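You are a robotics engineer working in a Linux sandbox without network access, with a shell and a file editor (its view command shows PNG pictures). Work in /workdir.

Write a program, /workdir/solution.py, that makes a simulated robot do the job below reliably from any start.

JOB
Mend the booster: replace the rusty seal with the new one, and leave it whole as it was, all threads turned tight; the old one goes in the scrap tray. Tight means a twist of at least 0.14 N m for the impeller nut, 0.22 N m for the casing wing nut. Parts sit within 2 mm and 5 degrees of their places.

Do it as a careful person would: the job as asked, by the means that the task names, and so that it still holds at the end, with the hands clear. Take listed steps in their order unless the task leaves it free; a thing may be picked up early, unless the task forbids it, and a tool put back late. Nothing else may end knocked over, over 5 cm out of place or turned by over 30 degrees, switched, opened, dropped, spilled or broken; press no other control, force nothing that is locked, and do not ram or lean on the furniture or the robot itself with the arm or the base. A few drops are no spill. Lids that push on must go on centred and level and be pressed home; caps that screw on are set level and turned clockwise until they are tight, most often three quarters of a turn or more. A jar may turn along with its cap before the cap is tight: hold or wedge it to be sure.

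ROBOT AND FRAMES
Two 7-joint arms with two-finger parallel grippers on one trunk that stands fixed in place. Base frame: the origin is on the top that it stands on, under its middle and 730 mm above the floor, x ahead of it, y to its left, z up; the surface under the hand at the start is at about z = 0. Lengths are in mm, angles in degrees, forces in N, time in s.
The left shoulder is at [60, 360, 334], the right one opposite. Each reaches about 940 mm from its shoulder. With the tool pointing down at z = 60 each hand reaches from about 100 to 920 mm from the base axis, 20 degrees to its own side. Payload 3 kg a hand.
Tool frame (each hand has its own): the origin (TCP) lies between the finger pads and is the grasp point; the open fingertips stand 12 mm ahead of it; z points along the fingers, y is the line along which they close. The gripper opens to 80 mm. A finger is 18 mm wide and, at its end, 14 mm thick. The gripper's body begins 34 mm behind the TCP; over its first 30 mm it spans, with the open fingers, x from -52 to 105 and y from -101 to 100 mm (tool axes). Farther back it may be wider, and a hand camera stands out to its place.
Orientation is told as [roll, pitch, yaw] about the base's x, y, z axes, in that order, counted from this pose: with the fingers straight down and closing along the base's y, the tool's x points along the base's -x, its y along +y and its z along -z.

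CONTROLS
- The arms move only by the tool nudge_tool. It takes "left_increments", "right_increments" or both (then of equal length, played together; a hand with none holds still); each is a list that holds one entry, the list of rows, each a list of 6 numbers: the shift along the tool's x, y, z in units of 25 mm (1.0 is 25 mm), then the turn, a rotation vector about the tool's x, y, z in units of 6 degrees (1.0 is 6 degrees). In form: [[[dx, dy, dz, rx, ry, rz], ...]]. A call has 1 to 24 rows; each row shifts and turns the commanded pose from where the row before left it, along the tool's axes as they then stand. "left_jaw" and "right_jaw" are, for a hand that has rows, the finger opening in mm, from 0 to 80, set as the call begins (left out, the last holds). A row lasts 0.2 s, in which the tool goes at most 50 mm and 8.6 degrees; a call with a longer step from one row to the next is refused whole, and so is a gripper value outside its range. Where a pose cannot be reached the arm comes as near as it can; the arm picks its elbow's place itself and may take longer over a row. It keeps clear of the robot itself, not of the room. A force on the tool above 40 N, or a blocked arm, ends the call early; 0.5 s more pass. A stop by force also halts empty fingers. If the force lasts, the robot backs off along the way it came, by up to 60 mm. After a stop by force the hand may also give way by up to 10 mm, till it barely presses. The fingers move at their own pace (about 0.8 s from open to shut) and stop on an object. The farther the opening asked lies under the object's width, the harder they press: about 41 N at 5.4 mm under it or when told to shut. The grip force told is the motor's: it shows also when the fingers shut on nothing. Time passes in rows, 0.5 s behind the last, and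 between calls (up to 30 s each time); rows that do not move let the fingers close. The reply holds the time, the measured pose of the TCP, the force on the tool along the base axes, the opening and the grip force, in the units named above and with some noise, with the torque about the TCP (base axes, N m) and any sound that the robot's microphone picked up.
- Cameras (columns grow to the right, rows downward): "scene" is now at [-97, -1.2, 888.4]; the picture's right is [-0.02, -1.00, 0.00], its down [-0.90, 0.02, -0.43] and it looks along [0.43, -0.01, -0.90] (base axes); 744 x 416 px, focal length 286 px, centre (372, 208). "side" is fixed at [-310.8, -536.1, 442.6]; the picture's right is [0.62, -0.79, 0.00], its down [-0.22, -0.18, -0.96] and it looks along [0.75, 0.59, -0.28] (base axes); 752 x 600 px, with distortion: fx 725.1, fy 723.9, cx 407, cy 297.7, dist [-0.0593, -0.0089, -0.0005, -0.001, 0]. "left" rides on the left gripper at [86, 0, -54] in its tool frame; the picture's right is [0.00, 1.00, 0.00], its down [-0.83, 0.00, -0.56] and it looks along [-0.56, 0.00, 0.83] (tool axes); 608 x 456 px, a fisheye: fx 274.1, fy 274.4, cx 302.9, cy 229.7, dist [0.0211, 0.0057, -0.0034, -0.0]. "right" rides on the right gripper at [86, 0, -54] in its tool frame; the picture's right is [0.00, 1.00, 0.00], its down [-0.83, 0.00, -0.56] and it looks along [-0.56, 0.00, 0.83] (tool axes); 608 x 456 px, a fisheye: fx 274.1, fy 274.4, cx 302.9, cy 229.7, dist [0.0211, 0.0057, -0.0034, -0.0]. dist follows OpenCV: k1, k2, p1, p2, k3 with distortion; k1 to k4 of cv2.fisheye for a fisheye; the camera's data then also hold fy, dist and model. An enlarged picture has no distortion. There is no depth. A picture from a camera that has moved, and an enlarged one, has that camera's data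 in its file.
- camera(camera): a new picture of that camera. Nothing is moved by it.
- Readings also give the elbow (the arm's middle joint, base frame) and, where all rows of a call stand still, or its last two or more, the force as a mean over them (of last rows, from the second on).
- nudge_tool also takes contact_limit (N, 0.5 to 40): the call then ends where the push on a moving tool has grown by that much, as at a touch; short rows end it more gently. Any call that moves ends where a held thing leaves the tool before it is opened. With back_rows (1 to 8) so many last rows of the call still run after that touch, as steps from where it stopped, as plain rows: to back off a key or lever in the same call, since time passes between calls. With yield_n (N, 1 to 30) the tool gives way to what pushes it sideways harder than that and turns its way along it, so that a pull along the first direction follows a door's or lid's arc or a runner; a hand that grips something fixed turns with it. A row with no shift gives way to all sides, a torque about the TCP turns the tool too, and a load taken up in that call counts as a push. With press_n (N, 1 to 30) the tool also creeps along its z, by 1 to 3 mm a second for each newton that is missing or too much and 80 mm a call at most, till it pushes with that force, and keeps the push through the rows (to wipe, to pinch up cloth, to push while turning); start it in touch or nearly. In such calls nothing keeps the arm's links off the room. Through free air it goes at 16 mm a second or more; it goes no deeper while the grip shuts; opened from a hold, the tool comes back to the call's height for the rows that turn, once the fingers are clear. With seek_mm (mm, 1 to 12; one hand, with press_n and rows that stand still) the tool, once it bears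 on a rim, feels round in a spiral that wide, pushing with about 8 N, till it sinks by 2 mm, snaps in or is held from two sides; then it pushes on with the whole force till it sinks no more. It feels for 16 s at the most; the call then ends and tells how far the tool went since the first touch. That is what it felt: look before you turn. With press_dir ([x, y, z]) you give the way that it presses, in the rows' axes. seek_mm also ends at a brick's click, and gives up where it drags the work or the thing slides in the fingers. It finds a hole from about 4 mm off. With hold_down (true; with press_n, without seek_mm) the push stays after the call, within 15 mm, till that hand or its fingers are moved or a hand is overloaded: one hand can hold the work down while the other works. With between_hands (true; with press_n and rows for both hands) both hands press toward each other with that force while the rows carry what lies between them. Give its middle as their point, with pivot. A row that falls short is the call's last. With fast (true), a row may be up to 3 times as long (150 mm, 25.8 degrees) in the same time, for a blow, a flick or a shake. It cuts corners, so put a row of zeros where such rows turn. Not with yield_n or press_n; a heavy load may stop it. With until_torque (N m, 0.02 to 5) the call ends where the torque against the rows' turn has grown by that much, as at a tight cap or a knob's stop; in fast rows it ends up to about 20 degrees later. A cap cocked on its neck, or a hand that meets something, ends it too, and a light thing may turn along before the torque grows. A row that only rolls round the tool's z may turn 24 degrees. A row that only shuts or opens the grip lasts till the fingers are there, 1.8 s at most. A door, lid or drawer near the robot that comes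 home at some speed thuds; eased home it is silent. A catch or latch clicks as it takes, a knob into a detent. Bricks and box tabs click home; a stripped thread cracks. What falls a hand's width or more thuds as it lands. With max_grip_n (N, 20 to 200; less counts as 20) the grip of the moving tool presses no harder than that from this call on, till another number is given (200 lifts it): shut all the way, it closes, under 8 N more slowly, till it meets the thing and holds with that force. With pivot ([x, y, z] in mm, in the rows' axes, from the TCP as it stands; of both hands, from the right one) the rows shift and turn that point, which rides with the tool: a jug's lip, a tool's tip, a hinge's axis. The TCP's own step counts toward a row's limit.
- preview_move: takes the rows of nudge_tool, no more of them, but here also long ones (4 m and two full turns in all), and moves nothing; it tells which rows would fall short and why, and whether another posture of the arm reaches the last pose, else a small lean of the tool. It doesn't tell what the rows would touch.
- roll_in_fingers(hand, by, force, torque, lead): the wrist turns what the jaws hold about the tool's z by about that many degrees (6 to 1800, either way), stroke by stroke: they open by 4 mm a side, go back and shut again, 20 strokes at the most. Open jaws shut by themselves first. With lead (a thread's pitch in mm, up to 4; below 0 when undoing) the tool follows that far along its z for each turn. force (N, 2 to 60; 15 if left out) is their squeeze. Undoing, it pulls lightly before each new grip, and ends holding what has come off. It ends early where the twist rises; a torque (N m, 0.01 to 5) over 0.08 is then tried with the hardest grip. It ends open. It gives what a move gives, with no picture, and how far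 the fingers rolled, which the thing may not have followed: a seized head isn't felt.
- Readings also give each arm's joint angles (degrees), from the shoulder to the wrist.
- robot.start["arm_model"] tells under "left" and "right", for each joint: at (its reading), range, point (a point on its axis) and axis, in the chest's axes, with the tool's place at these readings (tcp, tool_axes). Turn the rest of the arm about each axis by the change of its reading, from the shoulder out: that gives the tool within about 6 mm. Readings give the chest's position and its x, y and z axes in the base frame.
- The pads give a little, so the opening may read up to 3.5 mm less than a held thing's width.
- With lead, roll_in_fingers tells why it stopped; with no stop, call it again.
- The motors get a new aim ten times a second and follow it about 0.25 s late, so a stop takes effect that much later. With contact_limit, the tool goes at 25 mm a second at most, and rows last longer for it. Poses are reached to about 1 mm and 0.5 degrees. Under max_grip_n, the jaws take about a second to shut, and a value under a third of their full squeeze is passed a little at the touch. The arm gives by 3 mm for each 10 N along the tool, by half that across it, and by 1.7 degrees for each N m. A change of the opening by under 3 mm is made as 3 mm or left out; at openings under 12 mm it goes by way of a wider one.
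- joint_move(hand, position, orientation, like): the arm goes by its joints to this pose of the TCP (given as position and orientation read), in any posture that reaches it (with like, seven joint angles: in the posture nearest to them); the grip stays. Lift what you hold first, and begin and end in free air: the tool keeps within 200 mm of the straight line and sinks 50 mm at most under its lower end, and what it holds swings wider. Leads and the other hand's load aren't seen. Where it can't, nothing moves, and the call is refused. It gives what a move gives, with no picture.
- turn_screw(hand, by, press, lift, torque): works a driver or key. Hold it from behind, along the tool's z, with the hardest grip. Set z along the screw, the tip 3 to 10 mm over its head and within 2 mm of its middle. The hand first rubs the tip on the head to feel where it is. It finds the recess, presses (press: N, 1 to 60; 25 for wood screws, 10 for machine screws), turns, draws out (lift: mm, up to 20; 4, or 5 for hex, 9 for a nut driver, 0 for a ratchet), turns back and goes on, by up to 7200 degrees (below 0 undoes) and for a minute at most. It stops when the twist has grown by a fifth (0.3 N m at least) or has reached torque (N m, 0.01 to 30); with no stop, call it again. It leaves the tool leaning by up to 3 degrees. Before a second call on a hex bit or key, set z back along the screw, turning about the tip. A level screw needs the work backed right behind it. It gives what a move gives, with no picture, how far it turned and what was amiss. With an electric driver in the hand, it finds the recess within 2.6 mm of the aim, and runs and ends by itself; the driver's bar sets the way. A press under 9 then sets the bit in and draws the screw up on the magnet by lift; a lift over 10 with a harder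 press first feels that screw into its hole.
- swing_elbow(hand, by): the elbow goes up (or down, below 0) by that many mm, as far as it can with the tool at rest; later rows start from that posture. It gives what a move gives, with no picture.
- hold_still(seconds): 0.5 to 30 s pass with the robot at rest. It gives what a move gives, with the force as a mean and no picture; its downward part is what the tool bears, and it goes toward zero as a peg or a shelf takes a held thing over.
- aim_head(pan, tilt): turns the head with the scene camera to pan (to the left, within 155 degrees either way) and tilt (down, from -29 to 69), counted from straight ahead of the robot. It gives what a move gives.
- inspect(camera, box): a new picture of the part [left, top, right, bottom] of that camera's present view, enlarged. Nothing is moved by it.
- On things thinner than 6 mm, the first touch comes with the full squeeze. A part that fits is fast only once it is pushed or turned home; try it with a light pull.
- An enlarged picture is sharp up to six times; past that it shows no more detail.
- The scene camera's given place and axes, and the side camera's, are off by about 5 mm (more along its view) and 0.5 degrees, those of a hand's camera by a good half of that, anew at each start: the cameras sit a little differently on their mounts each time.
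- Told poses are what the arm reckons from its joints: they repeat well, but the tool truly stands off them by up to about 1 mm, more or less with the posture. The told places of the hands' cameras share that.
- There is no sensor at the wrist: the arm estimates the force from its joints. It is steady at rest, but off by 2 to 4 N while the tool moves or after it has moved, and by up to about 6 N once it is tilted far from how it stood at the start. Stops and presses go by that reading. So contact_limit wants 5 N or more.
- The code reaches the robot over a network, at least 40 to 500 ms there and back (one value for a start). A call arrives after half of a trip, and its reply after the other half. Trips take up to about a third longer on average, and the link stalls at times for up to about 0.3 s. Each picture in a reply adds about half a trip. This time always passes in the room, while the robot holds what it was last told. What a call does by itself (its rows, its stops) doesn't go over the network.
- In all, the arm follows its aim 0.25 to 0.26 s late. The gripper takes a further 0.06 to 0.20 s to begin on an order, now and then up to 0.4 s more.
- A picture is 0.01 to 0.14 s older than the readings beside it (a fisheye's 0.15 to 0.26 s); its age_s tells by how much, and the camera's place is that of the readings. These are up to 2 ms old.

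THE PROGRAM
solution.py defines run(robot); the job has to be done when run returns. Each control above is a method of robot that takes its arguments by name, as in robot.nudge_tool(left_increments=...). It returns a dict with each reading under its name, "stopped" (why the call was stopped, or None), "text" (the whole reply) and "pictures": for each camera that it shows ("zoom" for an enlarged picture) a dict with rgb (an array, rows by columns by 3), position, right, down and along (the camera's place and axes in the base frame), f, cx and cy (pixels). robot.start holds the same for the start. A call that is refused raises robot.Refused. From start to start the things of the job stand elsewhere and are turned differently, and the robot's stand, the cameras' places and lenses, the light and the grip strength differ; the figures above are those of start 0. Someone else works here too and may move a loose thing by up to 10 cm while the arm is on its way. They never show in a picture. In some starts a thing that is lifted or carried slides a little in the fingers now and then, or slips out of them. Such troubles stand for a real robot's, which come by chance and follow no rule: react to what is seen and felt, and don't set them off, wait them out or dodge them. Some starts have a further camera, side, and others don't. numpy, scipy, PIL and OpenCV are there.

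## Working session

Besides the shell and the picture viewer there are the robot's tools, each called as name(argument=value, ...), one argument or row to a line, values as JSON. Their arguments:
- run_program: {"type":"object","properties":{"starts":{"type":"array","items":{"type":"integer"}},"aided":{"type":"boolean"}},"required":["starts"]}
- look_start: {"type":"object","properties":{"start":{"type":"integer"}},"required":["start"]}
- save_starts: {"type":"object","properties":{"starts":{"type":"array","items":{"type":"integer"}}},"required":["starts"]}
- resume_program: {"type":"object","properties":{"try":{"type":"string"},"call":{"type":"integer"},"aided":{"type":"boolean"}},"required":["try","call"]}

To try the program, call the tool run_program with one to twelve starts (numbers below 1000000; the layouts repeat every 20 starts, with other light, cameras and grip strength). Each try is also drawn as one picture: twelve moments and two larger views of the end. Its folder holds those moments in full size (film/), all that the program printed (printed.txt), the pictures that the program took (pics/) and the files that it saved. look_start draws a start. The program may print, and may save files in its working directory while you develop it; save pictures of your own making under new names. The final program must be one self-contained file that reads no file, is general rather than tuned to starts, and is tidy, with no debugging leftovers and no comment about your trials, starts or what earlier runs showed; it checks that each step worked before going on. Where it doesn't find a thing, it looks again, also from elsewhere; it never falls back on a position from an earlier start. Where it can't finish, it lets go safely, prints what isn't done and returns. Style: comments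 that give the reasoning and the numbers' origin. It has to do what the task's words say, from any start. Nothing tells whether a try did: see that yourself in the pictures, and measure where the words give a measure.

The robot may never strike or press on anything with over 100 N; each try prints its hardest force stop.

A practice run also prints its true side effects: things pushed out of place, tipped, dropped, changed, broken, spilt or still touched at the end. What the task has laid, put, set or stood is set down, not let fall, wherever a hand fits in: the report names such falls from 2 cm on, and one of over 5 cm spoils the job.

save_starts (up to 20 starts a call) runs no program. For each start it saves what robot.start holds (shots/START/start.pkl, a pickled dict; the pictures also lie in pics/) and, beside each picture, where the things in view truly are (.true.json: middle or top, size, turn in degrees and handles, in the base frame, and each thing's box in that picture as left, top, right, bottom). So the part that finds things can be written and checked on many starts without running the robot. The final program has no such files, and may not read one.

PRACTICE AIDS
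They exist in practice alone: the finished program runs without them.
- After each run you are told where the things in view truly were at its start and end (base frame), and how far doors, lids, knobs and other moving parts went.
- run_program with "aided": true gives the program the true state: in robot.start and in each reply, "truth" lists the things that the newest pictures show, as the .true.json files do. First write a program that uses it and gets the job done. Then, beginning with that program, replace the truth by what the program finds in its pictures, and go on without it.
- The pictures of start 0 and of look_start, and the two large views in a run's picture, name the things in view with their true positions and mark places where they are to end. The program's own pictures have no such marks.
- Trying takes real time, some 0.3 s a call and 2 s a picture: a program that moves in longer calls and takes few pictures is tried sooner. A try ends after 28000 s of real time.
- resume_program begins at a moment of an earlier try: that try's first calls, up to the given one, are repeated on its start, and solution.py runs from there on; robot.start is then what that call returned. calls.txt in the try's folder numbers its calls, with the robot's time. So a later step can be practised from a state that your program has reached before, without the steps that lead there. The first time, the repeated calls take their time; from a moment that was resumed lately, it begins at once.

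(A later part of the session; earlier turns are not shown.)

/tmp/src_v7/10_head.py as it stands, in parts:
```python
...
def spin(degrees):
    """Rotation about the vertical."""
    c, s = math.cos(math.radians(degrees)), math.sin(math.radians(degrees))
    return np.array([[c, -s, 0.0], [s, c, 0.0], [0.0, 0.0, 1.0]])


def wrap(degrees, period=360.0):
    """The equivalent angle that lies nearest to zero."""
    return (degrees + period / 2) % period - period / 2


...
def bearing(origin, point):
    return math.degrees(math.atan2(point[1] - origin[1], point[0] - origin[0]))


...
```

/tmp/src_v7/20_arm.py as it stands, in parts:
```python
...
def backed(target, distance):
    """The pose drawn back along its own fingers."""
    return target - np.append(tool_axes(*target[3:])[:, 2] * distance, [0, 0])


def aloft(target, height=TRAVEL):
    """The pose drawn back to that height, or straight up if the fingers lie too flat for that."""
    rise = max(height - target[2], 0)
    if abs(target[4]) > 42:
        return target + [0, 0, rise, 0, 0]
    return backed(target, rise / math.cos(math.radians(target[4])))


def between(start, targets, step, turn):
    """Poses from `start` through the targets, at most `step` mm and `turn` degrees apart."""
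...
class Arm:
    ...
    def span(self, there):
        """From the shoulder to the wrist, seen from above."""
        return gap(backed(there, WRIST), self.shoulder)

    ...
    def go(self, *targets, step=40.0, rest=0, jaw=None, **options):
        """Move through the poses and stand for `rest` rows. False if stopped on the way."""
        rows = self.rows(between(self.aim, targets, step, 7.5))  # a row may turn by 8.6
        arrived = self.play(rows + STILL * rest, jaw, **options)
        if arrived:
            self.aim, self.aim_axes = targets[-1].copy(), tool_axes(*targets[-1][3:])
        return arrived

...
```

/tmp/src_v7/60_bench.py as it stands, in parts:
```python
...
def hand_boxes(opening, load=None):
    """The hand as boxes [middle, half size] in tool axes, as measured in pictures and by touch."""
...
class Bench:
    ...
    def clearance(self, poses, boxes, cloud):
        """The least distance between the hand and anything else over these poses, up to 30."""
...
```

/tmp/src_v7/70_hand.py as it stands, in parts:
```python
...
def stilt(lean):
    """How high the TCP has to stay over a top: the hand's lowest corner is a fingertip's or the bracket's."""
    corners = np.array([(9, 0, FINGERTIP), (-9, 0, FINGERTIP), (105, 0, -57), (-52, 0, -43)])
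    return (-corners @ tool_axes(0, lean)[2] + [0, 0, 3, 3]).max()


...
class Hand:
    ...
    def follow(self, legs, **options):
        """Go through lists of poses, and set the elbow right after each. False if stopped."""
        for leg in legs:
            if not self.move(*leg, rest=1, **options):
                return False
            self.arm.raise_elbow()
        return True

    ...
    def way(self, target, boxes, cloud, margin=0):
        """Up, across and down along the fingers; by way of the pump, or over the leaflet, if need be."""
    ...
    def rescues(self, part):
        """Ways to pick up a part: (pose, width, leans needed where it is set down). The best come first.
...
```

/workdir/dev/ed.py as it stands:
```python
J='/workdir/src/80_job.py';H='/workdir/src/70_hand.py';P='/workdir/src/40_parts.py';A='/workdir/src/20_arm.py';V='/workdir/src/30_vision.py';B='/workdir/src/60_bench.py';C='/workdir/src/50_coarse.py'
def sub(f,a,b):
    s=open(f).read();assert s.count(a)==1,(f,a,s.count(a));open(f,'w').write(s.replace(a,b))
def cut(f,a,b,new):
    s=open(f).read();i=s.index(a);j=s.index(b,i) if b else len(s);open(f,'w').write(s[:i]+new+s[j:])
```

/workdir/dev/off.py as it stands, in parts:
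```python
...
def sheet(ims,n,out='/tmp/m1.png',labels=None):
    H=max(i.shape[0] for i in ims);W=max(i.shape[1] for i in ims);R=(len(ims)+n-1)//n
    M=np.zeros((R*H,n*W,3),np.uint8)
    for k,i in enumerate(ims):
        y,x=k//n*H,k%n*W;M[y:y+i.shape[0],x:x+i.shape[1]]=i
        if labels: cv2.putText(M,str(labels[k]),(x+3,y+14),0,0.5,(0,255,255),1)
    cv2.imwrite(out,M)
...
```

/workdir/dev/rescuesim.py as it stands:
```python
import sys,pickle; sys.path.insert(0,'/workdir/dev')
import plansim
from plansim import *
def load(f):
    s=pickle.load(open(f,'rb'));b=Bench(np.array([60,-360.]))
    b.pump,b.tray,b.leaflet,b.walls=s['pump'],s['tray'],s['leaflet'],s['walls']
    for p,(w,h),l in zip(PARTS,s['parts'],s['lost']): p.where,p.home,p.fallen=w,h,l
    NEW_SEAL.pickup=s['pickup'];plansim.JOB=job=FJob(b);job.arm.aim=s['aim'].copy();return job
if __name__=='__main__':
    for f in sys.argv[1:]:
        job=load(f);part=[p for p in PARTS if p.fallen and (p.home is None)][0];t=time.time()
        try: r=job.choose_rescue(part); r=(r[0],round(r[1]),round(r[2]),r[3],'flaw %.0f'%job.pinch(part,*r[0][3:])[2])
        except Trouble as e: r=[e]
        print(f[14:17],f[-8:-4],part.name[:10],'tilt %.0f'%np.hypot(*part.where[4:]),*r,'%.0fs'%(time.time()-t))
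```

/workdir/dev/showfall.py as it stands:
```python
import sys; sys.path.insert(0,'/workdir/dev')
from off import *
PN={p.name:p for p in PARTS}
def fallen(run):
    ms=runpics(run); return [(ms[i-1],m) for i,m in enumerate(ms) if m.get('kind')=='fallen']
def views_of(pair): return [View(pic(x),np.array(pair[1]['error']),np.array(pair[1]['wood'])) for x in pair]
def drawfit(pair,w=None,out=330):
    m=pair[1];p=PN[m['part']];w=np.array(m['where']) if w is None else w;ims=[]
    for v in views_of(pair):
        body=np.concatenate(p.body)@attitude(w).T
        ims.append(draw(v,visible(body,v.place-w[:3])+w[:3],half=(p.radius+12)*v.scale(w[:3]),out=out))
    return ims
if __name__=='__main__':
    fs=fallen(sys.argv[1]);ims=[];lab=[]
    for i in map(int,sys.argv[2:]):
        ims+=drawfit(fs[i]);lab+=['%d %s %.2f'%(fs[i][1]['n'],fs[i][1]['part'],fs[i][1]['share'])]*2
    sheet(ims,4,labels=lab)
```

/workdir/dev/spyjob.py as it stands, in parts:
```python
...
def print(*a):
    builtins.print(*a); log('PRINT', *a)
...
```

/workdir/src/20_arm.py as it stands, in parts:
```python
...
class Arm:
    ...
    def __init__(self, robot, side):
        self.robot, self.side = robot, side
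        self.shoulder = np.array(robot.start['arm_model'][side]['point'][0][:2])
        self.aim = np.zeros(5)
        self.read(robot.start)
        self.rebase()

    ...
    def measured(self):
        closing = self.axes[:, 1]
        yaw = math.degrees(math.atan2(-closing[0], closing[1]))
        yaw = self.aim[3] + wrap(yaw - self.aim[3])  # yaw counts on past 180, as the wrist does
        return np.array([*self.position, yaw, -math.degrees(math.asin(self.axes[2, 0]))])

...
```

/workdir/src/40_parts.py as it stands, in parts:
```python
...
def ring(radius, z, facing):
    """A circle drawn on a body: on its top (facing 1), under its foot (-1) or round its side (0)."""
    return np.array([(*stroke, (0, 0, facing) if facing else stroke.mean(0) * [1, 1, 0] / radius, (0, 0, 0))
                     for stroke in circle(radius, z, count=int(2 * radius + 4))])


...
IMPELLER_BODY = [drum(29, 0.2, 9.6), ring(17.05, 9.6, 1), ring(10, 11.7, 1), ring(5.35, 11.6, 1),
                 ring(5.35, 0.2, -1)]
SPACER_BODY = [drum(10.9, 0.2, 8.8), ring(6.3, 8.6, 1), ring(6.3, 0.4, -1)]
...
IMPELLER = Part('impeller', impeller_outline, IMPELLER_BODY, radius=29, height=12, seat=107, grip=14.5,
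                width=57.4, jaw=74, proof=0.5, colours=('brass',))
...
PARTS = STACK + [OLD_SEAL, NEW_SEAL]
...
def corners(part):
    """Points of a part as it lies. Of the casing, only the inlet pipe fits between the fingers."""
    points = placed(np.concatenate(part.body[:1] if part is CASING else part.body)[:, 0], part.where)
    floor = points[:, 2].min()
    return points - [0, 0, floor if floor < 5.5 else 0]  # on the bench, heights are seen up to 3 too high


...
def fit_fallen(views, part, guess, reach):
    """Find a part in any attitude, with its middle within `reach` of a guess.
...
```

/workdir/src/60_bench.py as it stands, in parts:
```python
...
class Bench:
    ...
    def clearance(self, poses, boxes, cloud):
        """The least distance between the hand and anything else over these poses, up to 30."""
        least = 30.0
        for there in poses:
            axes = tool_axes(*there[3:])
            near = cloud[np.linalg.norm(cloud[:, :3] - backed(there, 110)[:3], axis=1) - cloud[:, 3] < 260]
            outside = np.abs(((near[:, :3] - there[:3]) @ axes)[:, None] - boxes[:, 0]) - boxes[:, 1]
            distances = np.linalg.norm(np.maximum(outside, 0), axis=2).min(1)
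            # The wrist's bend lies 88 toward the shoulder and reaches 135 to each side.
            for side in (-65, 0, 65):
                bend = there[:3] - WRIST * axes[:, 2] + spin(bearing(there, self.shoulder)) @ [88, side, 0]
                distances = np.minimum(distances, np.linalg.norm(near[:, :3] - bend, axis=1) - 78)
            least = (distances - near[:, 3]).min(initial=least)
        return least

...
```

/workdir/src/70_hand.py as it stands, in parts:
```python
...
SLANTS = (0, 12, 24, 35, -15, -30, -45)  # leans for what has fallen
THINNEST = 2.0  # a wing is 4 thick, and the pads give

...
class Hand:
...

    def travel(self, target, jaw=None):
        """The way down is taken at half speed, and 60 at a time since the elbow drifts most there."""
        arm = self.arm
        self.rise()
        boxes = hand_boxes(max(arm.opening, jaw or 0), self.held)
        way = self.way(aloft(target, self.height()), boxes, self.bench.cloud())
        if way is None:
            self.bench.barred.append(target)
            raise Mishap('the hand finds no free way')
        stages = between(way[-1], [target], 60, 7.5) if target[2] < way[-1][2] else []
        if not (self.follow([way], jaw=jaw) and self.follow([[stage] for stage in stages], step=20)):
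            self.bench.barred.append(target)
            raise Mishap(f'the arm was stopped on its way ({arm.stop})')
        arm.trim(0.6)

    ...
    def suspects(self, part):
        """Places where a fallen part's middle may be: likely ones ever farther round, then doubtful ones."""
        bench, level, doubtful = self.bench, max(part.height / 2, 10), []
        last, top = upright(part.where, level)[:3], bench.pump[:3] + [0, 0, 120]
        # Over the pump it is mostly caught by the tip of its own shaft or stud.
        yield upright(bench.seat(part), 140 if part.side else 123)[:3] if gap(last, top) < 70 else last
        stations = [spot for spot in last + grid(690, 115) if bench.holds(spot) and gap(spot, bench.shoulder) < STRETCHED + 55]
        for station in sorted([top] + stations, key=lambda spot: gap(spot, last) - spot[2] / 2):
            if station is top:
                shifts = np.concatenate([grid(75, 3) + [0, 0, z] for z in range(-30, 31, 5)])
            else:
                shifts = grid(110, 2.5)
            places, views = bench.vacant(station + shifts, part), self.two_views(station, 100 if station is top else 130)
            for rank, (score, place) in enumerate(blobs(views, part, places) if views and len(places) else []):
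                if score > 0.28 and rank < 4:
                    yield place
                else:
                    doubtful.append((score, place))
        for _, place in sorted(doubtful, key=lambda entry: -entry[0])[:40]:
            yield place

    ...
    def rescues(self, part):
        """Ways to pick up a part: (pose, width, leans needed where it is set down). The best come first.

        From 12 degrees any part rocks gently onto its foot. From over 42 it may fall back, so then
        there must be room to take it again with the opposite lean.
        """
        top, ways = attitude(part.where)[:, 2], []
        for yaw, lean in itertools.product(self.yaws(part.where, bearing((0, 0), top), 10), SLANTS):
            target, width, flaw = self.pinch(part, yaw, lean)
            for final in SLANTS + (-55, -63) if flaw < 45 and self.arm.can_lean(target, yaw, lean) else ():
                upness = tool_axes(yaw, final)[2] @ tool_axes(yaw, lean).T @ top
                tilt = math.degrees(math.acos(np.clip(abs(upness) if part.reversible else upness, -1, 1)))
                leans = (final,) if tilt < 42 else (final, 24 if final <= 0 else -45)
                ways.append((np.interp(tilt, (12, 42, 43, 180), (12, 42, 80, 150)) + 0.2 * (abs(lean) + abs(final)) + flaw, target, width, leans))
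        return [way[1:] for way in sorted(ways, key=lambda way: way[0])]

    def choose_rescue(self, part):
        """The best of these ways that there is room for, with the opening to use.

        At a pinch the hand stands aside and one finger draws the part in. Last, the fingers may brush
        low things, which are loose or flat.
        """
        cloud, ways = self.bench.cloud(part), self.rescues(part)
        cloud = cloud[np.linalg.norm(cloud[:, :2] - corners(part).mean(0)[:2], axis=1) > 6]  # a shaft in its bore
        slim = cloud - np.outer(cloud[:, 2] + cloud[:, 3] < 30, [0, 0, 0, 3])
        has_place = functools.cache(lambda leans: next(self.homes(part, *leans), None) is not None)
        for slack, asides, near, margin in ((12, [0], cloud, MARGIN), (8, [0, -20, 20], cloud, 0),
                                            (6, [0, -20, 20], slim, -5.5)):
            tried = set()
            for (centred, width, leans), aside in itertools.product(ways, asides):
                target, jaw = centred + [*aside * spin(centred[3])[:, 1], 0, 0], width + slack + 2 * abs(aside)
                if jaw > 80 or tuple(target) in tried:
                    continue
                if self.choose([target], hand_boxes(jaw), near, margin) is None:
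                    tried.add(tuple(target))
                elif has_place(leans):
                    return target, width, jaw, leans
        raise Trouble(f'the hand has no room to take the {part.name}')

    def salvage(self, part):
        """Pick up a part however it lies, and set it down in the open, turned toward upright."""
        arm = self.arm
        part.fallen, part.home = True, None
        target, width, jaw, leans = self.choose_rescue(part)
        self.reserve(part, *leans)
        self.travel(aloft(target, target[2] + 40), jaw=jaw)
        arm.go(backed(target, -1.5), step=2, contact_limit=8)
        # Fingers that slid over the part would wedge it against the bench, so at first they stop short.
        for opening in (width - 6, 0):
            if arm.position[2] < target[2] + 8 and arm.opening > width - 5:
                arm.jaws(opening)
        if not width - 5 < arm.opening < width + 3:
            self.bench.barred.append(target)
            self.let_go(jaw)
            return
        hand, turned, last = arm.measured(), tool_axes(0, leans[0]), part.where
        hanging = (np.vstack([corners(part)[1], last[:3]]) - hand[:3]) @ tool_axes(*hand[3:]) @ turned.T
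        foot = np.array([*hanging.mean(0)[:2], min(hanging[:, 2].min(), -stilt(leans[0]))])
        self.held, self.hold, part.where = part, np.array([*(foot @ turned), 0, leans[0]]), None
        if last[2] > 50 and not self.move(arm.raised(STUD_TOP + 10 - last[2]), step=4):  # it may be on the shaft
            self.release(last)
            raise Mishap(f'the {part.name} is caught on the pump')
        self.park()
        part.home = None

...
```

View /tmp/m1.png

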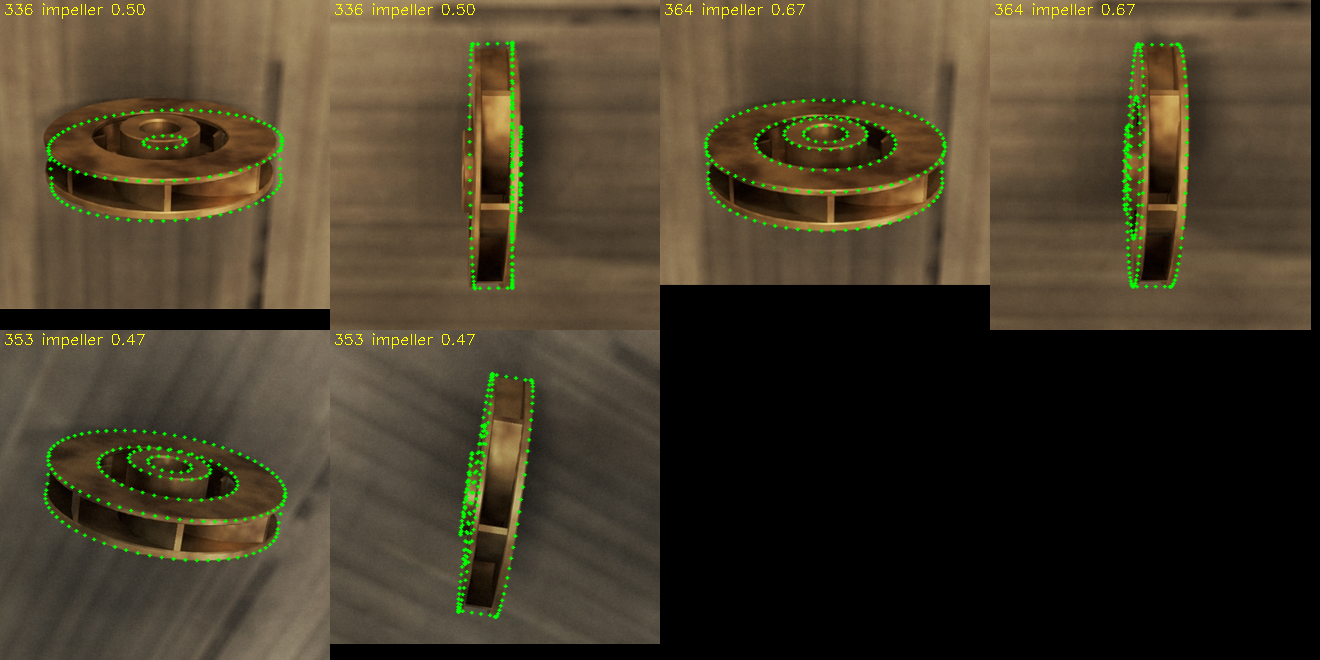

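```bash
cd /workdir && python3 dev/fstat.py '04[01]_*' | grep impeller | cut -c1-250; python3 - <<'E'
import sys; sys.path.insert(0,'dev')
from ed import *
sub(H,"np.vstack([corners(part)[1], last[:3]])","np.vstack([corners(part), last[:3]])")
sub(H,"max(part.height / 2, 10), []","max((part.height + part.width) / 4, 10), []")
sub(P,"""                 ring(5.35, 0.2, -1)]""","""                 ring(5.35, 0.2, -1), ring(29, 1.7, 0), ring(29, 8.1, 0)]""")
sub(H,"""                ways.append((np.interp(tilt, (12, 42, 43, 180), (12, 42, 80, 150)) + 0.2 * (abs(lean) + abs(final)) + flaw, target, width, leans))""",
"""                awkward = 0.2 * (abs(lean) + abs(final)) + stilt(final) / 2  # from a stilt it drops and bounces
                cost = np.interp(tilt, (12, 42, 43, 180), (12, 42, 80, 150)) + awkward + flaw
                ways.append((cost, target, width, leans))""")
E
cat dev/off.py | head -40; cat > /tmp/q.py <<'E'
import sys; sys.path.insert(0,'/workdir/dev')
from showfall import *
for run,idx in (('046_start381',[0,1,2]),('046_start386',[0]),('046_start397',[0]),('046_start403',[1])):
    fs=fallen(run)
    for i in idx:
        m=fs[i][1]; g=np.array(m['guess'][:3]); g[2]=17.4
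        w,s=fit_fallen(views_of(fs[i]),IMPELLER,g,20); print(run,i,w.round(1),round(s,2),m['true'])
E
time python3 /tmp/q.py; grep -n "stopped by\|40 N\|force on the tool" runs/046_start381/log.txt | cut -c1-330 | head -5; tail -12 runs/046_start386/log.txt | cut -c1-300
```

```text
362 2 impeller nut 0.91 tilt 2/180 err [-0. -0.  1.] g [-0. -2.  3.]
362 3 impeller nut 0.84 tilt 1/180 err [-1.  0. -1.] g [-0.  1.  3.]
369 0 impeller 0.38 tilt 16/71 err [ -6. -16. -17.] g [ -5. -14.  12.]
369 1 impeller 0.40 tilt 70/71 err [ 2. -0.  1.] g [10. -5.  9.]
371 1 impeller nut 0.86 tilt 1/0 err [0. 0. 1.] g [-0. -2.  3.]
376 4 impeller nut 0.71 tilt 88/90 err [1. 1. 0.] g [-0. -0.  0.]
376 5 impeller nut 0.86 tilt 1/180 err [-0.  1.  1.] g [ 4. -5.  3.]
376 7 impeller 0.66 tilt 3/0 err [ 0. -0.  2.] g [-0.  5.  4.]
379 1 impeller nut 0.83 tilt 89/90 err [ 0. -0. -1.] g [-1.  2.  0.]
379 2 impeller nut 0.77 tilt 0/180 err [ 1.  1. -0.] g [-3.  5.  3.]
361 3 impeller nut 0.74 tilt 89/90 err [-0. -0.  1.] g [ 1. -2.  0.]
361 4 impeller nut 0.82 tilt 89/90 err [-0.  0.  1.] g [-2.  4.  0.]
361 5 impeller nut 0.84 tilt 0/180 err [ 0. -0.  1.] g [-0.  4.  3.]
365 3 impeller 0.88 tilt 1/0 err [ 0. -0. -1.] g [6. 4. 4.]
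365 5 impeller nut 0.89 tilt 0/180 err [ 0.  0. -0.] g [-1.  1.  3.]
365 6 impeller nut 0.84 tilt 1/180 err [-0.  1. -1.] g [-1.  0.  3.]
impeller nut 12 [(0.56, '362', 1), (0.54, '365', 4), (0.5, '376', 3), (0.44, '376', 0), (0.42, '376', 2)]
impeller 1 [(0.85, '361', 6)]
# offline helpers
import sys,json,glob,os,math,numpy as np,cv2
src=''.join(open(f).read() for f in sorted(glob.glob('/workdir/src/*.py')))
exec(compile(src,'src','exec'),globals())
np.set_printoptions(suppress=True,linewidth=200,precision=2)
def loadpic(f):
    d=json.load(open(f[:-4]+'.json'));d['rgb']=cv2.imread(f)[:,:,::-1].copy();return d
def runpics(run):
    meta=json.load(open(f'/workdir/runs/{run}/pics.json'))
    fs=[f for f in sorted(glob.glob(f'/workdir/runs/{run}/pics/*.png'),key=lambda f:int(os.path.basename(f).split('_')[0])) if not os.path.basename(f).startswith('000')]
    assert len(fs)>=len(meta),(len(fs),len(meta))
    for m,f in zip(meta,fs[len(fs)-len(meta):]):
        m['file']=f
    return meta
def pic(m):
    d=dict(m['pic']);d['rgb']=cv2.imread(m['file'])[:,:,::-1].copy();return d
def tru(m,name): return [t for t in (m['truth'] or []) if name in t['name']]
def draw(view,strokes,half=None,out=600,weights=None):
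    mid,n=view.outline(strokes)
    c=(mid.min(0)+mid.max(0))/2;half=half or (mid.max(0)-mid.min(0)).max()*0.62
    k=out/(2*half);M=np.array([[k,0,-k*(c[0]-half)],[0,k,-k*(c[1]-half)]])
    im=cv2.warpAffine(view.rgb.astype(np.uint8)[:,:,::-1].copy(),M,(out,out),flags=cv2.INTER_CUBIC)
    for i,p in enumerate(mid@M[:,:2].T+M[:,2]):
        cv2.circle(im,(int(p[0]*16),int(p[1]*16)),20,(0,255,0) if weights is None or weights[i]>0 else (0,0,255),-1,cv2.LINE_AA,4)
    return im
def sheet(ims,n,out='/tmp/m1.png',labels=None):
    H=max(i.shape[0] for i in ims);W=max(i.shape[1] for i in ims);R=(len(ims)+n-1)//n
    M=np.zeros((R*H,n*W,3),np.uint8)
    for k,i in enumerate(ims):
        y,x=k//n*H,k%n*W;M[y:y+i.shape[0],x:x+i.shape[1]]=i
        if labels: cv2.putText(M,str(labels[k]),(x+3,y+14),0,0.5,(0,255,255),1)
    cv2.imwrite(out,M)
def tune(obs,build,p,reach=0.4):
    """obs: [(view,where)], build(p)->strokes"""
    p=np.array(p,float)
    for it in range(2):
        ms=[match(v,placed(build(p),w),max(reach*v.scale(w[:3]),1.5)) for v,w in obs]
        p0=p.copy()
        p=least_squares(lambda q:np.concatenate([(q-p0)*2]+[misfit(v,placed(build(q),w),m) for (v,w),m in zip(obs,ms)]),p,loss='soft_l1',f_scale=.5).x
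    return p,np.mean([(m[2]>0).mean() for m in ms])
046_start381 0 [ 370.2 -435.8   27.3   -6.7   90.7    3. ] 0.46 [371.0, -443.0, -12.0, 90.0, 90.0, 0.0]
046_start381 1 [ 371.  -445.9   26.     5.1  -89.6   -0.9] 0.48 [371.0, -443.0, -12.0, 90.0, 90.0, 0.0]
046_start381 2 [346.  116.8  -0.9  -0.1   0.7  -0.7] 0.86 [346.0, 116.0, 0.0, 147.0, 0.0, 0.0]
046_start386 0 [ 540.4 -319.2   20.2   -3.4  -78.3  -40.5] 0.25 [542.0, -318.0, -5.0, 110.0, 90.0, 0.0]
046_start397 0 [ 579.8 -365.7   29.8    2.2   84.8   30.7] 0.55 [582.0, -371.0, -3.0, 110.0, 90.0, 0.0]
046_start403 1 [ 606.9 -320.6    1.9    0.1    0.     0.7] 0.86 [607.0, -321.0, 0.0, -60.0, 0.0, 0.0]
607:  #560 t819 nudge r 1 jaw=21.992653805823352 [322.2, -134.7, 12.6] [0.0, 0.2, 60.1] F [-1.1, 0.6, -0.3] Mz 0.08 op 43.8 g 0.0 q [36, 19, 0, 161, -21, 0, -4] el [209, -253, 605]  1: the force on the tool passed its limit at 40 N (the readings are from after the stop); cmd is now the measured one 
  #1426 preview right hand would fall short: row 2, 3, 4, 5, 6, 7, 8, 9, 10, 11, 12, 13, 14, 15, 16, 17, 18, 19, 20 (row 2: joint 2, 7 at its end (1 is at the shoulder); short by 5.0 mm and 3.0 degrees; another posture of the arm reaches the last pose)
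  #1427 preview right hand would fall short: row 2, 3, 4, 5, 6, 7, 8, 9, 10, 11, 12, 13, 14, 15, 16, 17, 18, 19, 20, 21, 22, 23, 24 (row 2: joint 2, 7 at its end (1 is at the shoulder); short by 11.0 mm and 7.0 degrees; another posture of the arm reaches the last pose)
  #1428 preview right hand would fall short: row 2, 3, 4, 5, 6, 7, 8, 9, 10, 11, 12, 13, 14, 15, 16, 17, 18, 19, 20, 21, 22, 23, 24 (row 2: joint 2, 7 at its end (1 is at the shoulder); short by 11.0 mm and 4.0 degrees; another posture of the arm reaches the last pose)
  #1429 preview right hand would fall short: row 2, 3, 4, 5, 6, 7, 8, 9, 10, 11, 12, 13, 14, 15, 16, 17, 18, 19, 20, 21, 22, 23, 24 (row 2: joint 2, 7 at its end (1 is at the shoulder); short by 10.0 mm and 7.0 degrees; another posture of the arm reaches the last pose)
  #1430 preview right hand would fall short: row 2, 3, 4, 5, 6, 7, 8, 9, 10, 11, 12, 13, 14, 15, 16, 17, 18, 19, 20, 21, 22, 23, 24 (row 2: joint 2, 7 at its end (1 is at the shoulder); short by 11.0 mm and 4.0 degrees; another posture of the arm reaches the last pose)
  #1431 preview right hand would fall short: row 2, 3, 4, 5, 6, 7, 8, 9, 10, 11, 12, 13, 14, 15, 16, 17, 18, 19, 20, 21, 22, 23, 24 (row 2: joint 2, 7 at its end (1 is at the shoulder); short by 12.0 mm and 9.0 degrees; another posture of the arm reaches the last pose)
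  #1432 preview right hand would fall short: row 2, 3, 4, 5, 6, 7, 8, 9, 10, 11, 12, 13, 14, 15, 16, 17, 18, 19, 20, 21, 22, 23, 24 (row 2: joint 2, 7 at its end (1 is at the shoulder); short by 13.0 mm and 5.0 degrees; another posture of the arm reaches the last pose)
  #1433 preview right hand would fall short: row 2, 3, 4, 5, 6, 7, 8, 9, 10, 11, 12, 13, 14, 15, 16, 17, 18, 19, 20, 21, 22, 23, 24 (row 2: joint 2, 7 at its end (1 is at the shoulder); short by 4.0 mm and 3.0 degrees; another posture of the arm reaches the last pose)
  #1434 preview right hand would fall short: row 3, 4, 5, 6, 7, 8, 9, 10, 11, 12, 13, 14, 15, 16, 17, 18, 19, 20, 21, 22, 23, 24 (row 3: joint 2, 7 at its end (1 is at the shoulder); short by 24.0 mm and 9.0 degrees; another posture of the arm reaches the last pose)
PRINT TROUBLE new seal there is no free place to look from
  #1435 t1242 nudge r 1  [484.5, -257.2, 330.2] [-0.1, 0.1, -90.0] F [3.8, -1.4, -2.3] Mz 0.02 op 73.6 g 0.1 q [-77, 74, 115, 133, -61, 96, -209] el [197, -630, 455]  
  #1436 t1243 nudge r 1  [484.5, -257.2, 330.2] [-0.1, 0.1, -90.0] F [3.7, -1.4, -2.4] Mz 0.03 op 73.6 g 0.0 q [-77, 74, 115, 133, -61, 96, -209] el [197, -630, 455]  
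real	0m48.075s
user	0m47.714s
sys	0m0.539s
```

```bash
cd /workdir && sed -n '592,612p' runs/046_start381/log.txt | grep -v preview | cut -c1-250; echo; grep -v preview runs/046_start386/log.txt | grep " q \[" | sed -E 's/F \[.*op/op/' | awk '{print}' | tail -150 | awk 'NR%1==0' | grep -n "" | sed -n '100,150p' | cut -c1-200
```

```text
HOLD new seal [ 322.71 -134.85   13.14   60.      0.  ] 27.99 75.99 (0,)
  #551 t804 nudge r 9  [359.9, -135.1, 215.0] [0.1, 0.1, 119.8] F [-1.1, 1.0, -0.5] Mz 0.0 op 40.4 g 0.1 q [35, -19, 2, 158, 1, 41, -84] el [38, -372, 660]  
  #552 inspect right
BARE [ 360. -135.   15.   80.    0.] True
  #554 t807 nudge r 9 jaw=75.99265380582335 [323.0, -135.8, 214.8] [-0.1, 0.0, 59.9] F [-0.4, 2.0, 0.3] Mz 0.07 op 76.5 g 0.0 q [28, -26, 14, 163, 9, 42, -26] el [-6, -372, 654]  
  #555 t808 swing r 0 hand=right by=200 [323.1, -135.7, 214.7] [-0.1, 0.0, 60.0] F [-0.3, 2.1, 0.3] Mz 0.07 op 76.5 g 0.1 q [28, -26, 14, 163, 9, 42, -26] el [-6, -372, 654]  right hand out of reach, approached as far as the arm can: row 1
  #556 t810 nudge r 4  [322.7, -135.1, 161.1] [-0.1, 0.0, 59.9] F [-0.7, 2.0, 1.8] Mz 0.02 op 76.5 g 0.1 q [27, -16, 16, 166, 8, 30, -25] el [41, -345, 660]  
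  #557 t811 nudge r 4  [322.3, -135.6, 107.0] [-0.1, 0.0, 60.0] F [-0.9, 0.5, 2.2] Mz 0.01 op 76.5 g 0.1 q [25, -4, 17, 166, 3, 18, -22] el [102, -314, 655]  
  #558 t813 nudge r 4  [323.1, -135.3, 53.1] [-0.1, 0.0, 59.9] F [-1.8, 1.4, 2.1] Mz 0.23 op 76.5 g 0.1 q [26, 10, 10, 164, -15, 7, -8] el [173, -288, 632]  
  #559 t818 nudge r 21 contact_limit=8 [323.2, -135.5, 12.5] [0.0, 0.0, 59.9] F [-1.2, 0.1, 4.5] Mz 0.13 op 76.3 g 0.0 q [36, 20, -1, 161, -21, -1, -4] el [209, -253, 604]  
  #560 t819 nudge r 1 jaw=21.992653805823352 [322.2, -134.7, 12.6] [0.0, 0.2, 60.1] F [-1.1, 0.6, -0.3] Mz 0.08 op 43.8 g 0.0 q [36, 19, 0, 161, -21, 0, -4] el [209, -253, 605]  1: the force on the tool passed its limit at 40 N (the readings are from
  #561 t820 nudge r 1 jaw=0.0 [322.3, -134.8, 12.5] [0.0, 0.2, 60.1] F [-1.1, 0.5, 0.0] Mz 0.09 op 26.9 g 33.3 q [36, 20, 0, 161, -21, 0, -4] el [209, -253, 604]  
  #562 t822 nudge r 5  [322.3, -135.6, 172.3] [0.1, 0.2, 60.1] F [0.0, -0.1, -0.9] Mz 0.19 op 26.9 g 32.3 q [24, -18, 20, 165, 11, 33, -27] el [25, -345, 658]  
  #563 t823 swing r 0 hand=right by=200 [322.4, -135.4, 172.3] [0.1, 0.2, 60.1] F [-0.1, -0.1, -0.8] Mz 0.19 op 26.9 g 32.6 q [24, -18, 20, 165, 11, 33, -27] el [25, -345, 658]  right hand out of reach, approached as far as the arm can: row 1
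  #565 t825 nudge r 4  [373.0, -141.5, 172.4] [0.0, -0.2, 80.1] F [-1.4, 0.2, -0.1] Mz 0.08 op 26.9 g 33.0 q [22, -12, 14, 159, 5, 32, -49] el [66, -336, 660]  

100:  #610 t964 nudge r 21  [178.8, 15.9, 214.7] [0.2, 0.0, -30.2] op 73.6 g 0.0 q [54, -17, 19, 155, 8, 41, 97] el [29, -357, 659]  
101:  #611 t965 swing r 0 hand=right by=200 [179.0, 15.8, 214.6] [0.2, 0.0, -30.1] op 73.6 g 0.0 q [54, -17, 19, 155, 8, 41, 97] el [29, -357, 659]  right hand out of reach, approached as far as the a
102:  #615 t971 nudge r 24  [179.0, 15.8, 214.3] [-0.1, -0.1, 142.7] op 73.6 g 0.0 q [77, -16, -5, 155, -2, 40, -69] el [65, -368, 661]  
103:  #616 t975 nudge r 14  [178.9, 16.0, 214.4] [0.0, 0.1, -120.1] op 73.6 g 0.2 q [90, -16, -19, 155, -8, 41, -162] el [87, -374, 659]  
104:  #617 t976 swing r 0 hand=right by=200 [178.9, 16.0, 214.3] [0.0, 0.0, -120.2] op 73.6 g 0.0 q [90, -16, -19, 155, -8, 41, -161] el [87, -374, 659]  right hand out of reach, approached as far as 
105:  #621 t983 nudge r 22  [244.8, -70.1, 215.0] [0.1, -0.1, 89.7] op 73.6 g 0.0 q [58, -25, 0, 164, 0, 41, -32] el [28, -411, 655]  
106:  #625 t989 nudge r 21  [244.7, -69.6, 215.2] [-0.1, 0.1, -119.9] op 73.6 g 0.0 q [85, -28, -30, 163, -20, 44, -168] el [94, -452, 646]  
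107:  #626 t990 swing r 0 hand=right by=200 [244.8, -69.8, 215.2] [-0.1, 0.1, -120.0] op 73.6 g 0.1 q [77, -27, -22, 164, -14, 42, -172] el [72, -439, 651]  right hand out of reach, approached as far 
108:  #630 t994 nudge r 7  [293.6, 130.5, 215.6] [0.0, 0.1, -120.0] op 73.6 g 0.0 q [84, 8, -19, 127, 4, 45, -178] el [101, -241, 635]  
109:  #634 t1000 nudge r 24  [294.2, 130.1, 215.2] [0.0, -0.3, 59.8] op 73.6 g 0.1 q [98, 9, -34, 127, 8, 45, -1] el [89, -235, 635]  
110:  #635 t1004 nudge r 13  [293.8, 130.1, 215.3] [0.0, -0.1, -30.3] op 73.6 g 0.1 q [106, 11, -42, 127, 10, 46, 88] el [80, -231, 633]  
111:  #636 t1004 swing r 0 hand=right by=200 [293.8, 130.1, 215.4] [0.0, -0.1, -30.2] op 73.6 g 0.0 q [106, 11, -42, 127, 10, 46, 88] el [80, -231, 633]  right hand out of reach, approached as far as 
112:  #648 t1011 nudge r 9  [63.7, 14.9, 215.0] [0.0, -0.2, 30.1] op 73.6 g 0.0 q [120, -22, -33, 158, -18, 42, 73] el [127, -386, 653]  
113:  #649 t1012 swing r 0 hand=right by=200 [64.0, 15.4, 215.2] [0.0, -0.2, 30.0] op 73.6 g 0.0 q [105, -20, -16, 158, -9, 41, 66] el [91, -386, 658]  right hand out of reach, approached as far as th
114:  #663 t1019 nudge r 24  [132.9, -6.2, 214.8] [0.1, 0.4, -149.7] op 73.6 g 0.0 q [130, -35, -56, 159, -39, 50, -103] el [206, -427, 618]  
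115:  #664 t1021 nudge r 5  [64.4, 15.6, 214.8] [0.3, 0.1, -120.2] op 73.6 g 0.1 q [145, -33, -59, 156, -38, 50, -122] el [213, -382, 621]  
116:  #665 t1023 swing r 0 hand=right by=200 [64.5, 15.3, 215.2] [0.3, 0.1, -120.3] op 73.6 g 0.1 q [115, -21, -28, 158, -15, 42, -139] el [115, -386, 655]  right hand out of reach, approached as far 
117:  #669 t1027 nudge r 6  [179.5, 130.7, 215.9] [0.0, 0.0, -90.0] op 73.6 g 0.1 q [118, 3, -42, 135, 3, 43, -196] el [72, -266, 647]  
118:  #673 t1033 nudge r 24  [179.1, 130.0, 215.8] [-0.1, 0.0, 89.5] op 73.6 g 0.0 q [123, 3, -47, 135, 3, 43, -15] el [70, -266, 647]  
119:  #674 t1036 nudge r 13  [179.1, 130.4, 215.4] [0.1, -0.2, -0.2] op 73.6 g 0.0 q [131, 4, -55, 135, 4, 43, 74] el [66, -265, 646]  
120:  #678 t1044 nudge r 24  [475.1, 228.7, 216.0] [0.0, -0.1, -179.9] op 73.6 g 0.1 q [70, 39, -21, 81, 15, 62, -133] el [174, -126, 531]  
121:  #679 t1046 nudge r 5  [524.7, 244.8, 216.4] [-0.2, 0.1, -150.2] op 73.6 g 0.0 q [62, 48, -16, 65, 13, 69, -163] el [214, -116, 487]  
122:  #680 t1047 swing r 0 hand=right by=200 [524.4, 244.9, 216.4] [-0.3, 0.1, -150.3] op 73.6 g 0.0 q [62, 48, -16, 65, 13, 69, -163] el [213, -116, 487]  right hand out of reach, approached as far a
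123:  #684 t1053 nudge r 24  [524.8, 244.7, 216.1] [0.1, -0.2, 29.7] op 73.6 g 0.1 q [76, 54, -41, 64, 34, 73, 9] el [181, -88, 468]  
124:  #685 t1055 nudge r 9  [524.0, 245.4, 215.6] [0.1, 0.1, -30.1] op 73.6 g 0.1 q [81, 58, -51, 63, 43, 76, 66] el [170, -78, 456]  
125:  #686 t1057 swing r 0 hand=right by=200 [524.7, 245.5, 216.6] [0.2, 0.0, -30.0] op 73.6 g 0.1 q [67, 49, -24, 64, 19, 70, 74] el [203, -107, 482]  right hand out of reach, approached as far as th
126:  #690 t1065 nudge r 24  [448.1, 244.6, 216.0] [-0.1, 0.2, 150.2] op 73.6 g 0.1 q [51, 37, 8, 83, -6, 61, -90] el [211, -154, 538]  
127:  #691 t1068 nudge r 13  [408.8, 245.3, 215.8] [0.2, 0.3, -120.1] op 73.6 g 0.1 q [41, 35, 24, 89, -16, 59, -171] el [222, -176, 550]  
128:  #692 t1069 swing r 0 hand=right by=200 [408.7, 245.1, 216.0] [0.0, 0.2, -120.1] op 73.6 g 0.0 q [58, 33, 2, 89, -1, 58, -179] el [184, -154, 556]  right hand out of reach, approached as far as t
129:  #696 t1075 nudge r 24  [408.8, 245.2, 216.0] [0.1, -0.1, 59.8] op 73.6 g 0.1 q [82, 36, -27, 88, 18, 60, -10] el [132, -123, 547]  
130:  #697 t1079 nudge r 13  [408.8, 245.0, 216.1] [0.2, 0.0, -30.0] op 73.6 g 0.1 q [93, 41, -43, 88, 30, 63, 74] el [101, -104, 533]  
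131:  #698 t1080 swing r 0 hand=right by=200 [408.9, 245.1, 215.9] [0.2, -0.1, -29.9] op 73.6 g 0.1 q [82, 36, -27, 89, 18, 60, 80] el [133, -124, 548]  right hand out of reach, approached as far as t
132:  #702 t1084 nudge r 6  [555.8, 167.8, 215.4] [0.2, 0.0, -29.9] op 73.6 g 0.1 q [66, 41, -27, 80, 19, 63, 67] el [199, -134, 525]  
133:  #703 t1086 swing r 0 hand=right by=200 [555.5, 168.1, 215.5] [0.2, -0.1, -29.9] op 73.6 g 0.0 q [61, 39, -18, 80, 13, 62, 70] el [210, -146, 529]  right hand out of reach, approached as far as t
134:  #707 t1091 nudge r 21  [472.3, 92.0, 215.7] [-0.3, -0.2, 119.8] op 73.6 g 0.1 q [41, 18, 7, 112, -3, 49, -70] el [187, -236, 608]  
135:  #711 t1097 nudge r 17  [294.5, 245.9, 215.0] [0.2, 0.0, -119.9] op 73.6 g 0.1 q [44, 27, 29, 102, -16, 54, -161] el [185, -187, 581]  
136:  #712 t1099 swing r 0 hand=right by=200 [294.8, 245.8, 215.5] [0.0, 0.0, -120.0] op 73.6 g 0.0 q [63, 24, 6, 103, -3, 53, -169] el [144, -172, 588]  right hand out of reach, approached as far as 
137:  #716 t1105 nudge r 24  [294.2, 245.1, 215.2] [0.1, -0.3, 59.7] op 73.6 g 0.0 q [86, 25, -19, 103, 10, 53, 3] el [102, -157, 586]  
138:  #717 t1108 nudge r 13  [294.5, 245.3, 215.0] [0.1, -0.1, -30.0] op 73.6 g 0.1 q [99, 29, -34, 102, 19, 55, 87] el [72, -144, 579]  
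139:  #718 t1109 swing r 0 hand=right by=200 [294.7, 245.3, 215.2] [0.1, -0.2, -29.9] op 73.6 g 0.1 q [93, 27, -27, 103, 14, 54, 90] el [87, -150, 583]  right hand out of reach, approached as far as t
140:  #732 t1119 nudge r 24  [256.7, -22.0, 214.7] [0.0, 0.2, 150.2] op 73.6 g 0.1 q [88, -18, -30, 155, -14, 41, -80] el [99, -393, 657]  
141:  #733 t1122 nudge r 17  [71.6, 124.3, 215.2] [0.1, 0.0, -95.2] op 73.6 g 0.0 q [115, -1, -26, 139, -1, 42, -176] el [64, -283, 651]  right hand out of reach, approached as far as the arm can: row
142:  #744 t1126 nudge r 10  [127.1, 141.3, 215.1] [0.0, 0.0, -69.5] op 73.6 g 0.0 q [95, 2, -13, 135, 1, 43, -209] el [70, -265, 646]  right hand out of reach, approached as far as the arm can: row 4
143:  #883 t1154 nudge r 16  [485.4, -257.0, 213.2] [-0.1, 0.1, -90.0] op 73.6 g 0.0 q [-80, 70, 100, 141, -70, 80, -209] el [191, -633, 456]  
144:  #884 t1155 swing r 0 hand=right by=200 [485.2, -256.7, 213.3] [-0.1, 0.1, -90.0] op 73.6 g 0.1 q [-80, 70, 100, 141, -70, 80, -209] el [191, -633, 456]  right hand out of reach, approached as fa
145:  #1023 t1176 joint r 0 hand=right position=[484.9306130205777, -256.8004190768614, 213.98000000000002] orientation=[0.0, 0.0, -90.0] like=[-19.900000000000006, 69.9, 39.900000000000006, 141.1, -6
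146:  #1024 t1177 joint r 0 hand=right position=[485.1, -256.8, 214.1] orientation=[0.0, 0.0, -90.0] like=[-18.700000000000003, 76.1, 40.7, 140.8, -72.9, 85.8, -207.3] [485.1, -256.9, 214.0] [-0.1, 0.
147:  #1025 t1178 joint r 0 hand=right position=[485.1, -256.9, 214.0] orientation=[0.0, 0.0, -90.0] like=[-18.700000000000003, 76.0, 40.599999999999994, 140.7, -72.8, 85.7, -207.3] [485.1, -256.9, 21
148:  #1034 t1181 nudge r 4  [484.4, -257.1, 330.0] [-0.1, 0.1, -90.0] op 73.6 g 0.1 q [-77, 74, 115, 133, -61, 96, -209] el [197, -631, 455]  
149:  #1435 t1242 nudge r 1  [484.5, -257.2, 330.2] [-0.1, 0.1, -90.0] op 73.6 g 0.1 q [-77, 74, 115, 133, -61, 96, -209] el [197, -630, 455]  
150:  #1436 t1243 nudge r 1  [484.5, -257.2, 330.2] [-0.1, 0.1, -90.0] op 73.6 g 0.0 q [-77, 74, 115, 133, -61, 96, -209] el [197, -630, 455]  
```

```bash
cd /workdir && python3 - <<'E'
import sys; sys.path.insert(0,'dev')
from ed import *
sub(A,"""        yaw = self.aim[3] + wrap(yaw - self.aim[3])  # yaw counts on past 180, as the wrist does
        return np.array([*self.position, yaw, -math.degrees(math.asin(self.axes[2, 0]))])""",
"""        rough = bearing(self.shoulder, self.position) - self.joints[6]  # yaw counts on past 180, as the wrist does
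        return np.array([*self.position, rough + wrap(yaw - rough), -math.degrees(math.asin(self.axes[2, 0]))])""")
sub(A,"""        self.aim = np.zeros(5)
""","")
sub(B,"distances = np.linalg.norm(np.maximum(outside, 0), axis=2).min(1)","distances = (np.linalg.norm(np.maximum(outside, 0), axis=2) + np.minimum(outside.max(2), 0)).min(1)")
E
cat > /tmp/q.py <<'E'
import sys; sys.path.insert(0,'/workdir/dev')
from rescuesim import *
import glob
for f in sys.argv[1:]:
    job=load(f);part=[p for p in PARTS if p.fallen and (p.home is None)][0]
    cloud=job.bench.cloud(part); cloud = cloud[np.linalg.norm(cloud[:, :2] - corners(part).mean(0)[:2], axis=1) > 6]
    seen={};
    for centred,width,leans in job.rescues(part):
        for aside in (0,-10,10,-20,20):
            t=centred + [*aside * spin(centred[3])[:, 1], 0, 0]; jaw=width+6+2*abs(aside)
            if jaw<=80 and tuple(t) not in seen and job.arm.span(t)>308: seen[tuple(t)]=(round(job.bench.clearance([t],hand_boxes(jaw),cloud),1),aside,jaw)
    print(f[5:],part.name,(part.where[:3]-job.bench.pump[:3]).round(),[(v[:2],np.round(k[3:])) for k,v in sorted(seen.items(),key=lambda e:-e[1][0])[:3]])
    k,v=max(seen.items(),key=lambda e:e[1][0]); d=[job.bench.clearance([np.array(k)],hand_boxes(v[2]),c[None]) for c in cloud]; print('   ball',cloud[np.argmin(d)]-[*job.bench.pump[:3],0],[round(job.bench.clearance([np.array(k)],hand_boxes(v[2])[i:i+1],cloud),1) for i in range(5)])
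E
python3 /tmp/q.py runs/040_start371/state_hold* runs/039*/state_hold_531.pkl runs/041_start379/state_hold* runs/046_start381/state_hold_54*
```

```text
040_start371/state_hold_302.pkl impeller nut [ 26. -96.   0.] [((np.float64(-4.7), 0), array([-30., -30.])), ((np.float64(-9.6), -20), array([-10., -30.])), ((np.float64(-9.7), 20), array([100.,  35.]))]
   ball [   3.   -110.68   10.      3.5 ] [np.float64(-4.7), np.float64(-1.3), np.float64(-3.1), np.float64(-0.9), np.float64(-0.7)]
039_start346/state_hold_531.pkl right wing nut [ -2. -95.   0.] [((np.float64(-4.8), -10), array([-30., -45.])), ((np.float64(-6.2), -20), array([-20., -45.])), ((np.float64(-7.5), -20), array([-30., -30.]))]
   ball [ 54.06 -19.85  60.     5.  ] [np.float64(-1.5), np.float64(4.2), np.float64(-4.8), np.float64(-3.2), np.float64(-4.3)]
041_start379/state_hold_417.pkl spacer [122. -28.   0.] [((np.float64(-9.8), -20), array([0., 0.])), ((np.float64(-10.4), 20), array([170., -30.])), ((np.float64(-10.7), 0), array([10.,  0.]))]
   ball [ 14.14 -34.19  60.    10.  ] [np.float64(1.4), np.float64(6.3), np.float64(6.2), np.float64(-9.8), np.float64(6.3)]
046_start381/state_hold_545.pkl new seal [   0. -115.    0.] [((np.float64(3.7), -20), array([70.,  0.])), ((np.float64(1.9), -20), array([90., 12.])), ((np.float64(1.9), -20), array([80.,  0.]))]
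   ball [ -0.06 -58.    99.25   4.  ] [np.float64(11.5), np.float64(10.0), np.float64(13.9), np.float64(11.2), np.float64(3.7)]
```

```bash
cd /workdir && python3 - <<'E'
import sys; sys.path.insert(0,'dev')
from ed import *
sub(H,"""        self.travel(aloft(target, target[2] + 40), jaw=jaw)
        arm.go(backed(target, -1.5), step=2, contact_limit=8)
""","""        self.travel(aloft(target), jaw=jaw)
        self.sink(backed(target, -1.5), step=2, contact_limit=8)
""")
sub(H,'''    def travel(self, target, jaw=None):
        """The way down is taken at half speed, and 60 at a time since the elbow drifts most there."""
''','''    def sink(self, target, **options):
        """Go down 60 at a time, since the elbow drifts most there. False if stopped."""
        return self.follow([[stage] for stage in between(self.arm.aim, [target], 60, 7.5)], **options)

    def travel(self, target, jaw=None):
        """Go to a pose by a free way, the last of it, downward, at half speed."""
''')
sub(H,"""        stages = between(way[-1], [target], 60, 7.5) if target[2] < way[-1][2] else []
        if not (self.follow([way], jaw=jaw) and self.follow([[stage] for stage in stages], step=20)):
""","""        if not (self.follow([way], jaw=jaw) and (target[2] >= way[-1][2] or self.sink(target, step=20))):
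""")
sub(H,"(8, [0, -20, 20], cloud, 0)","(8, ASIDES, cloud, 0)")
sub(H,"(6, [0, -20, 20], slim, -5.5)","(6, ASIDES, slim, -5.5)")
sub(H,"THINNEST = 2.0","ASIDES = (0, -10, 10, -20, 20)  # how far a finger may draw it in\nTHINNEST = 2.0")
E
cat > /tmp/q.py <<'E'
import sys; sys.path.insert(0,'/workdir/dev')
from showfall import *
ims=[]
for run,idx in (('046_start381',[1]),('046_start386',[0]),('046_start397',[0])):
    fs=fallen(run)
    for i in idx:
        m=fs[i][1]; g=np.array(m['true'][:3])+[3,-4,0]; g[2]=17.4
        w,s=fit_fallen(views_of(fs[i]),IMPELLER,g,20); print(run,i,w.round(1),round(s,2),m['true']); ims+=drawfit(fs[i],w,480)
sheet(ims,3)
E
python3 /tmp/q.py
```

```text
046_start381 1 [ 371.4 -436.7   28.3    0.    89.7    0. ] 0.55 [371.0, -443.0, -12.0, 90.0, 90.0, 0.0]
046_start386 0 [ 543.7 -323.7   31.6   47.1  -81.9  -30.6] 0.36 [542.0, -318.0, -5.0, 110.0, 90.0, 0.0]
046_start397 0 [ 579.8 -365.9   30.     2.7   84.    30.9] 0.5 [582.0, -371.0, -3.0, 110.0, 90.0, 0.0]
```

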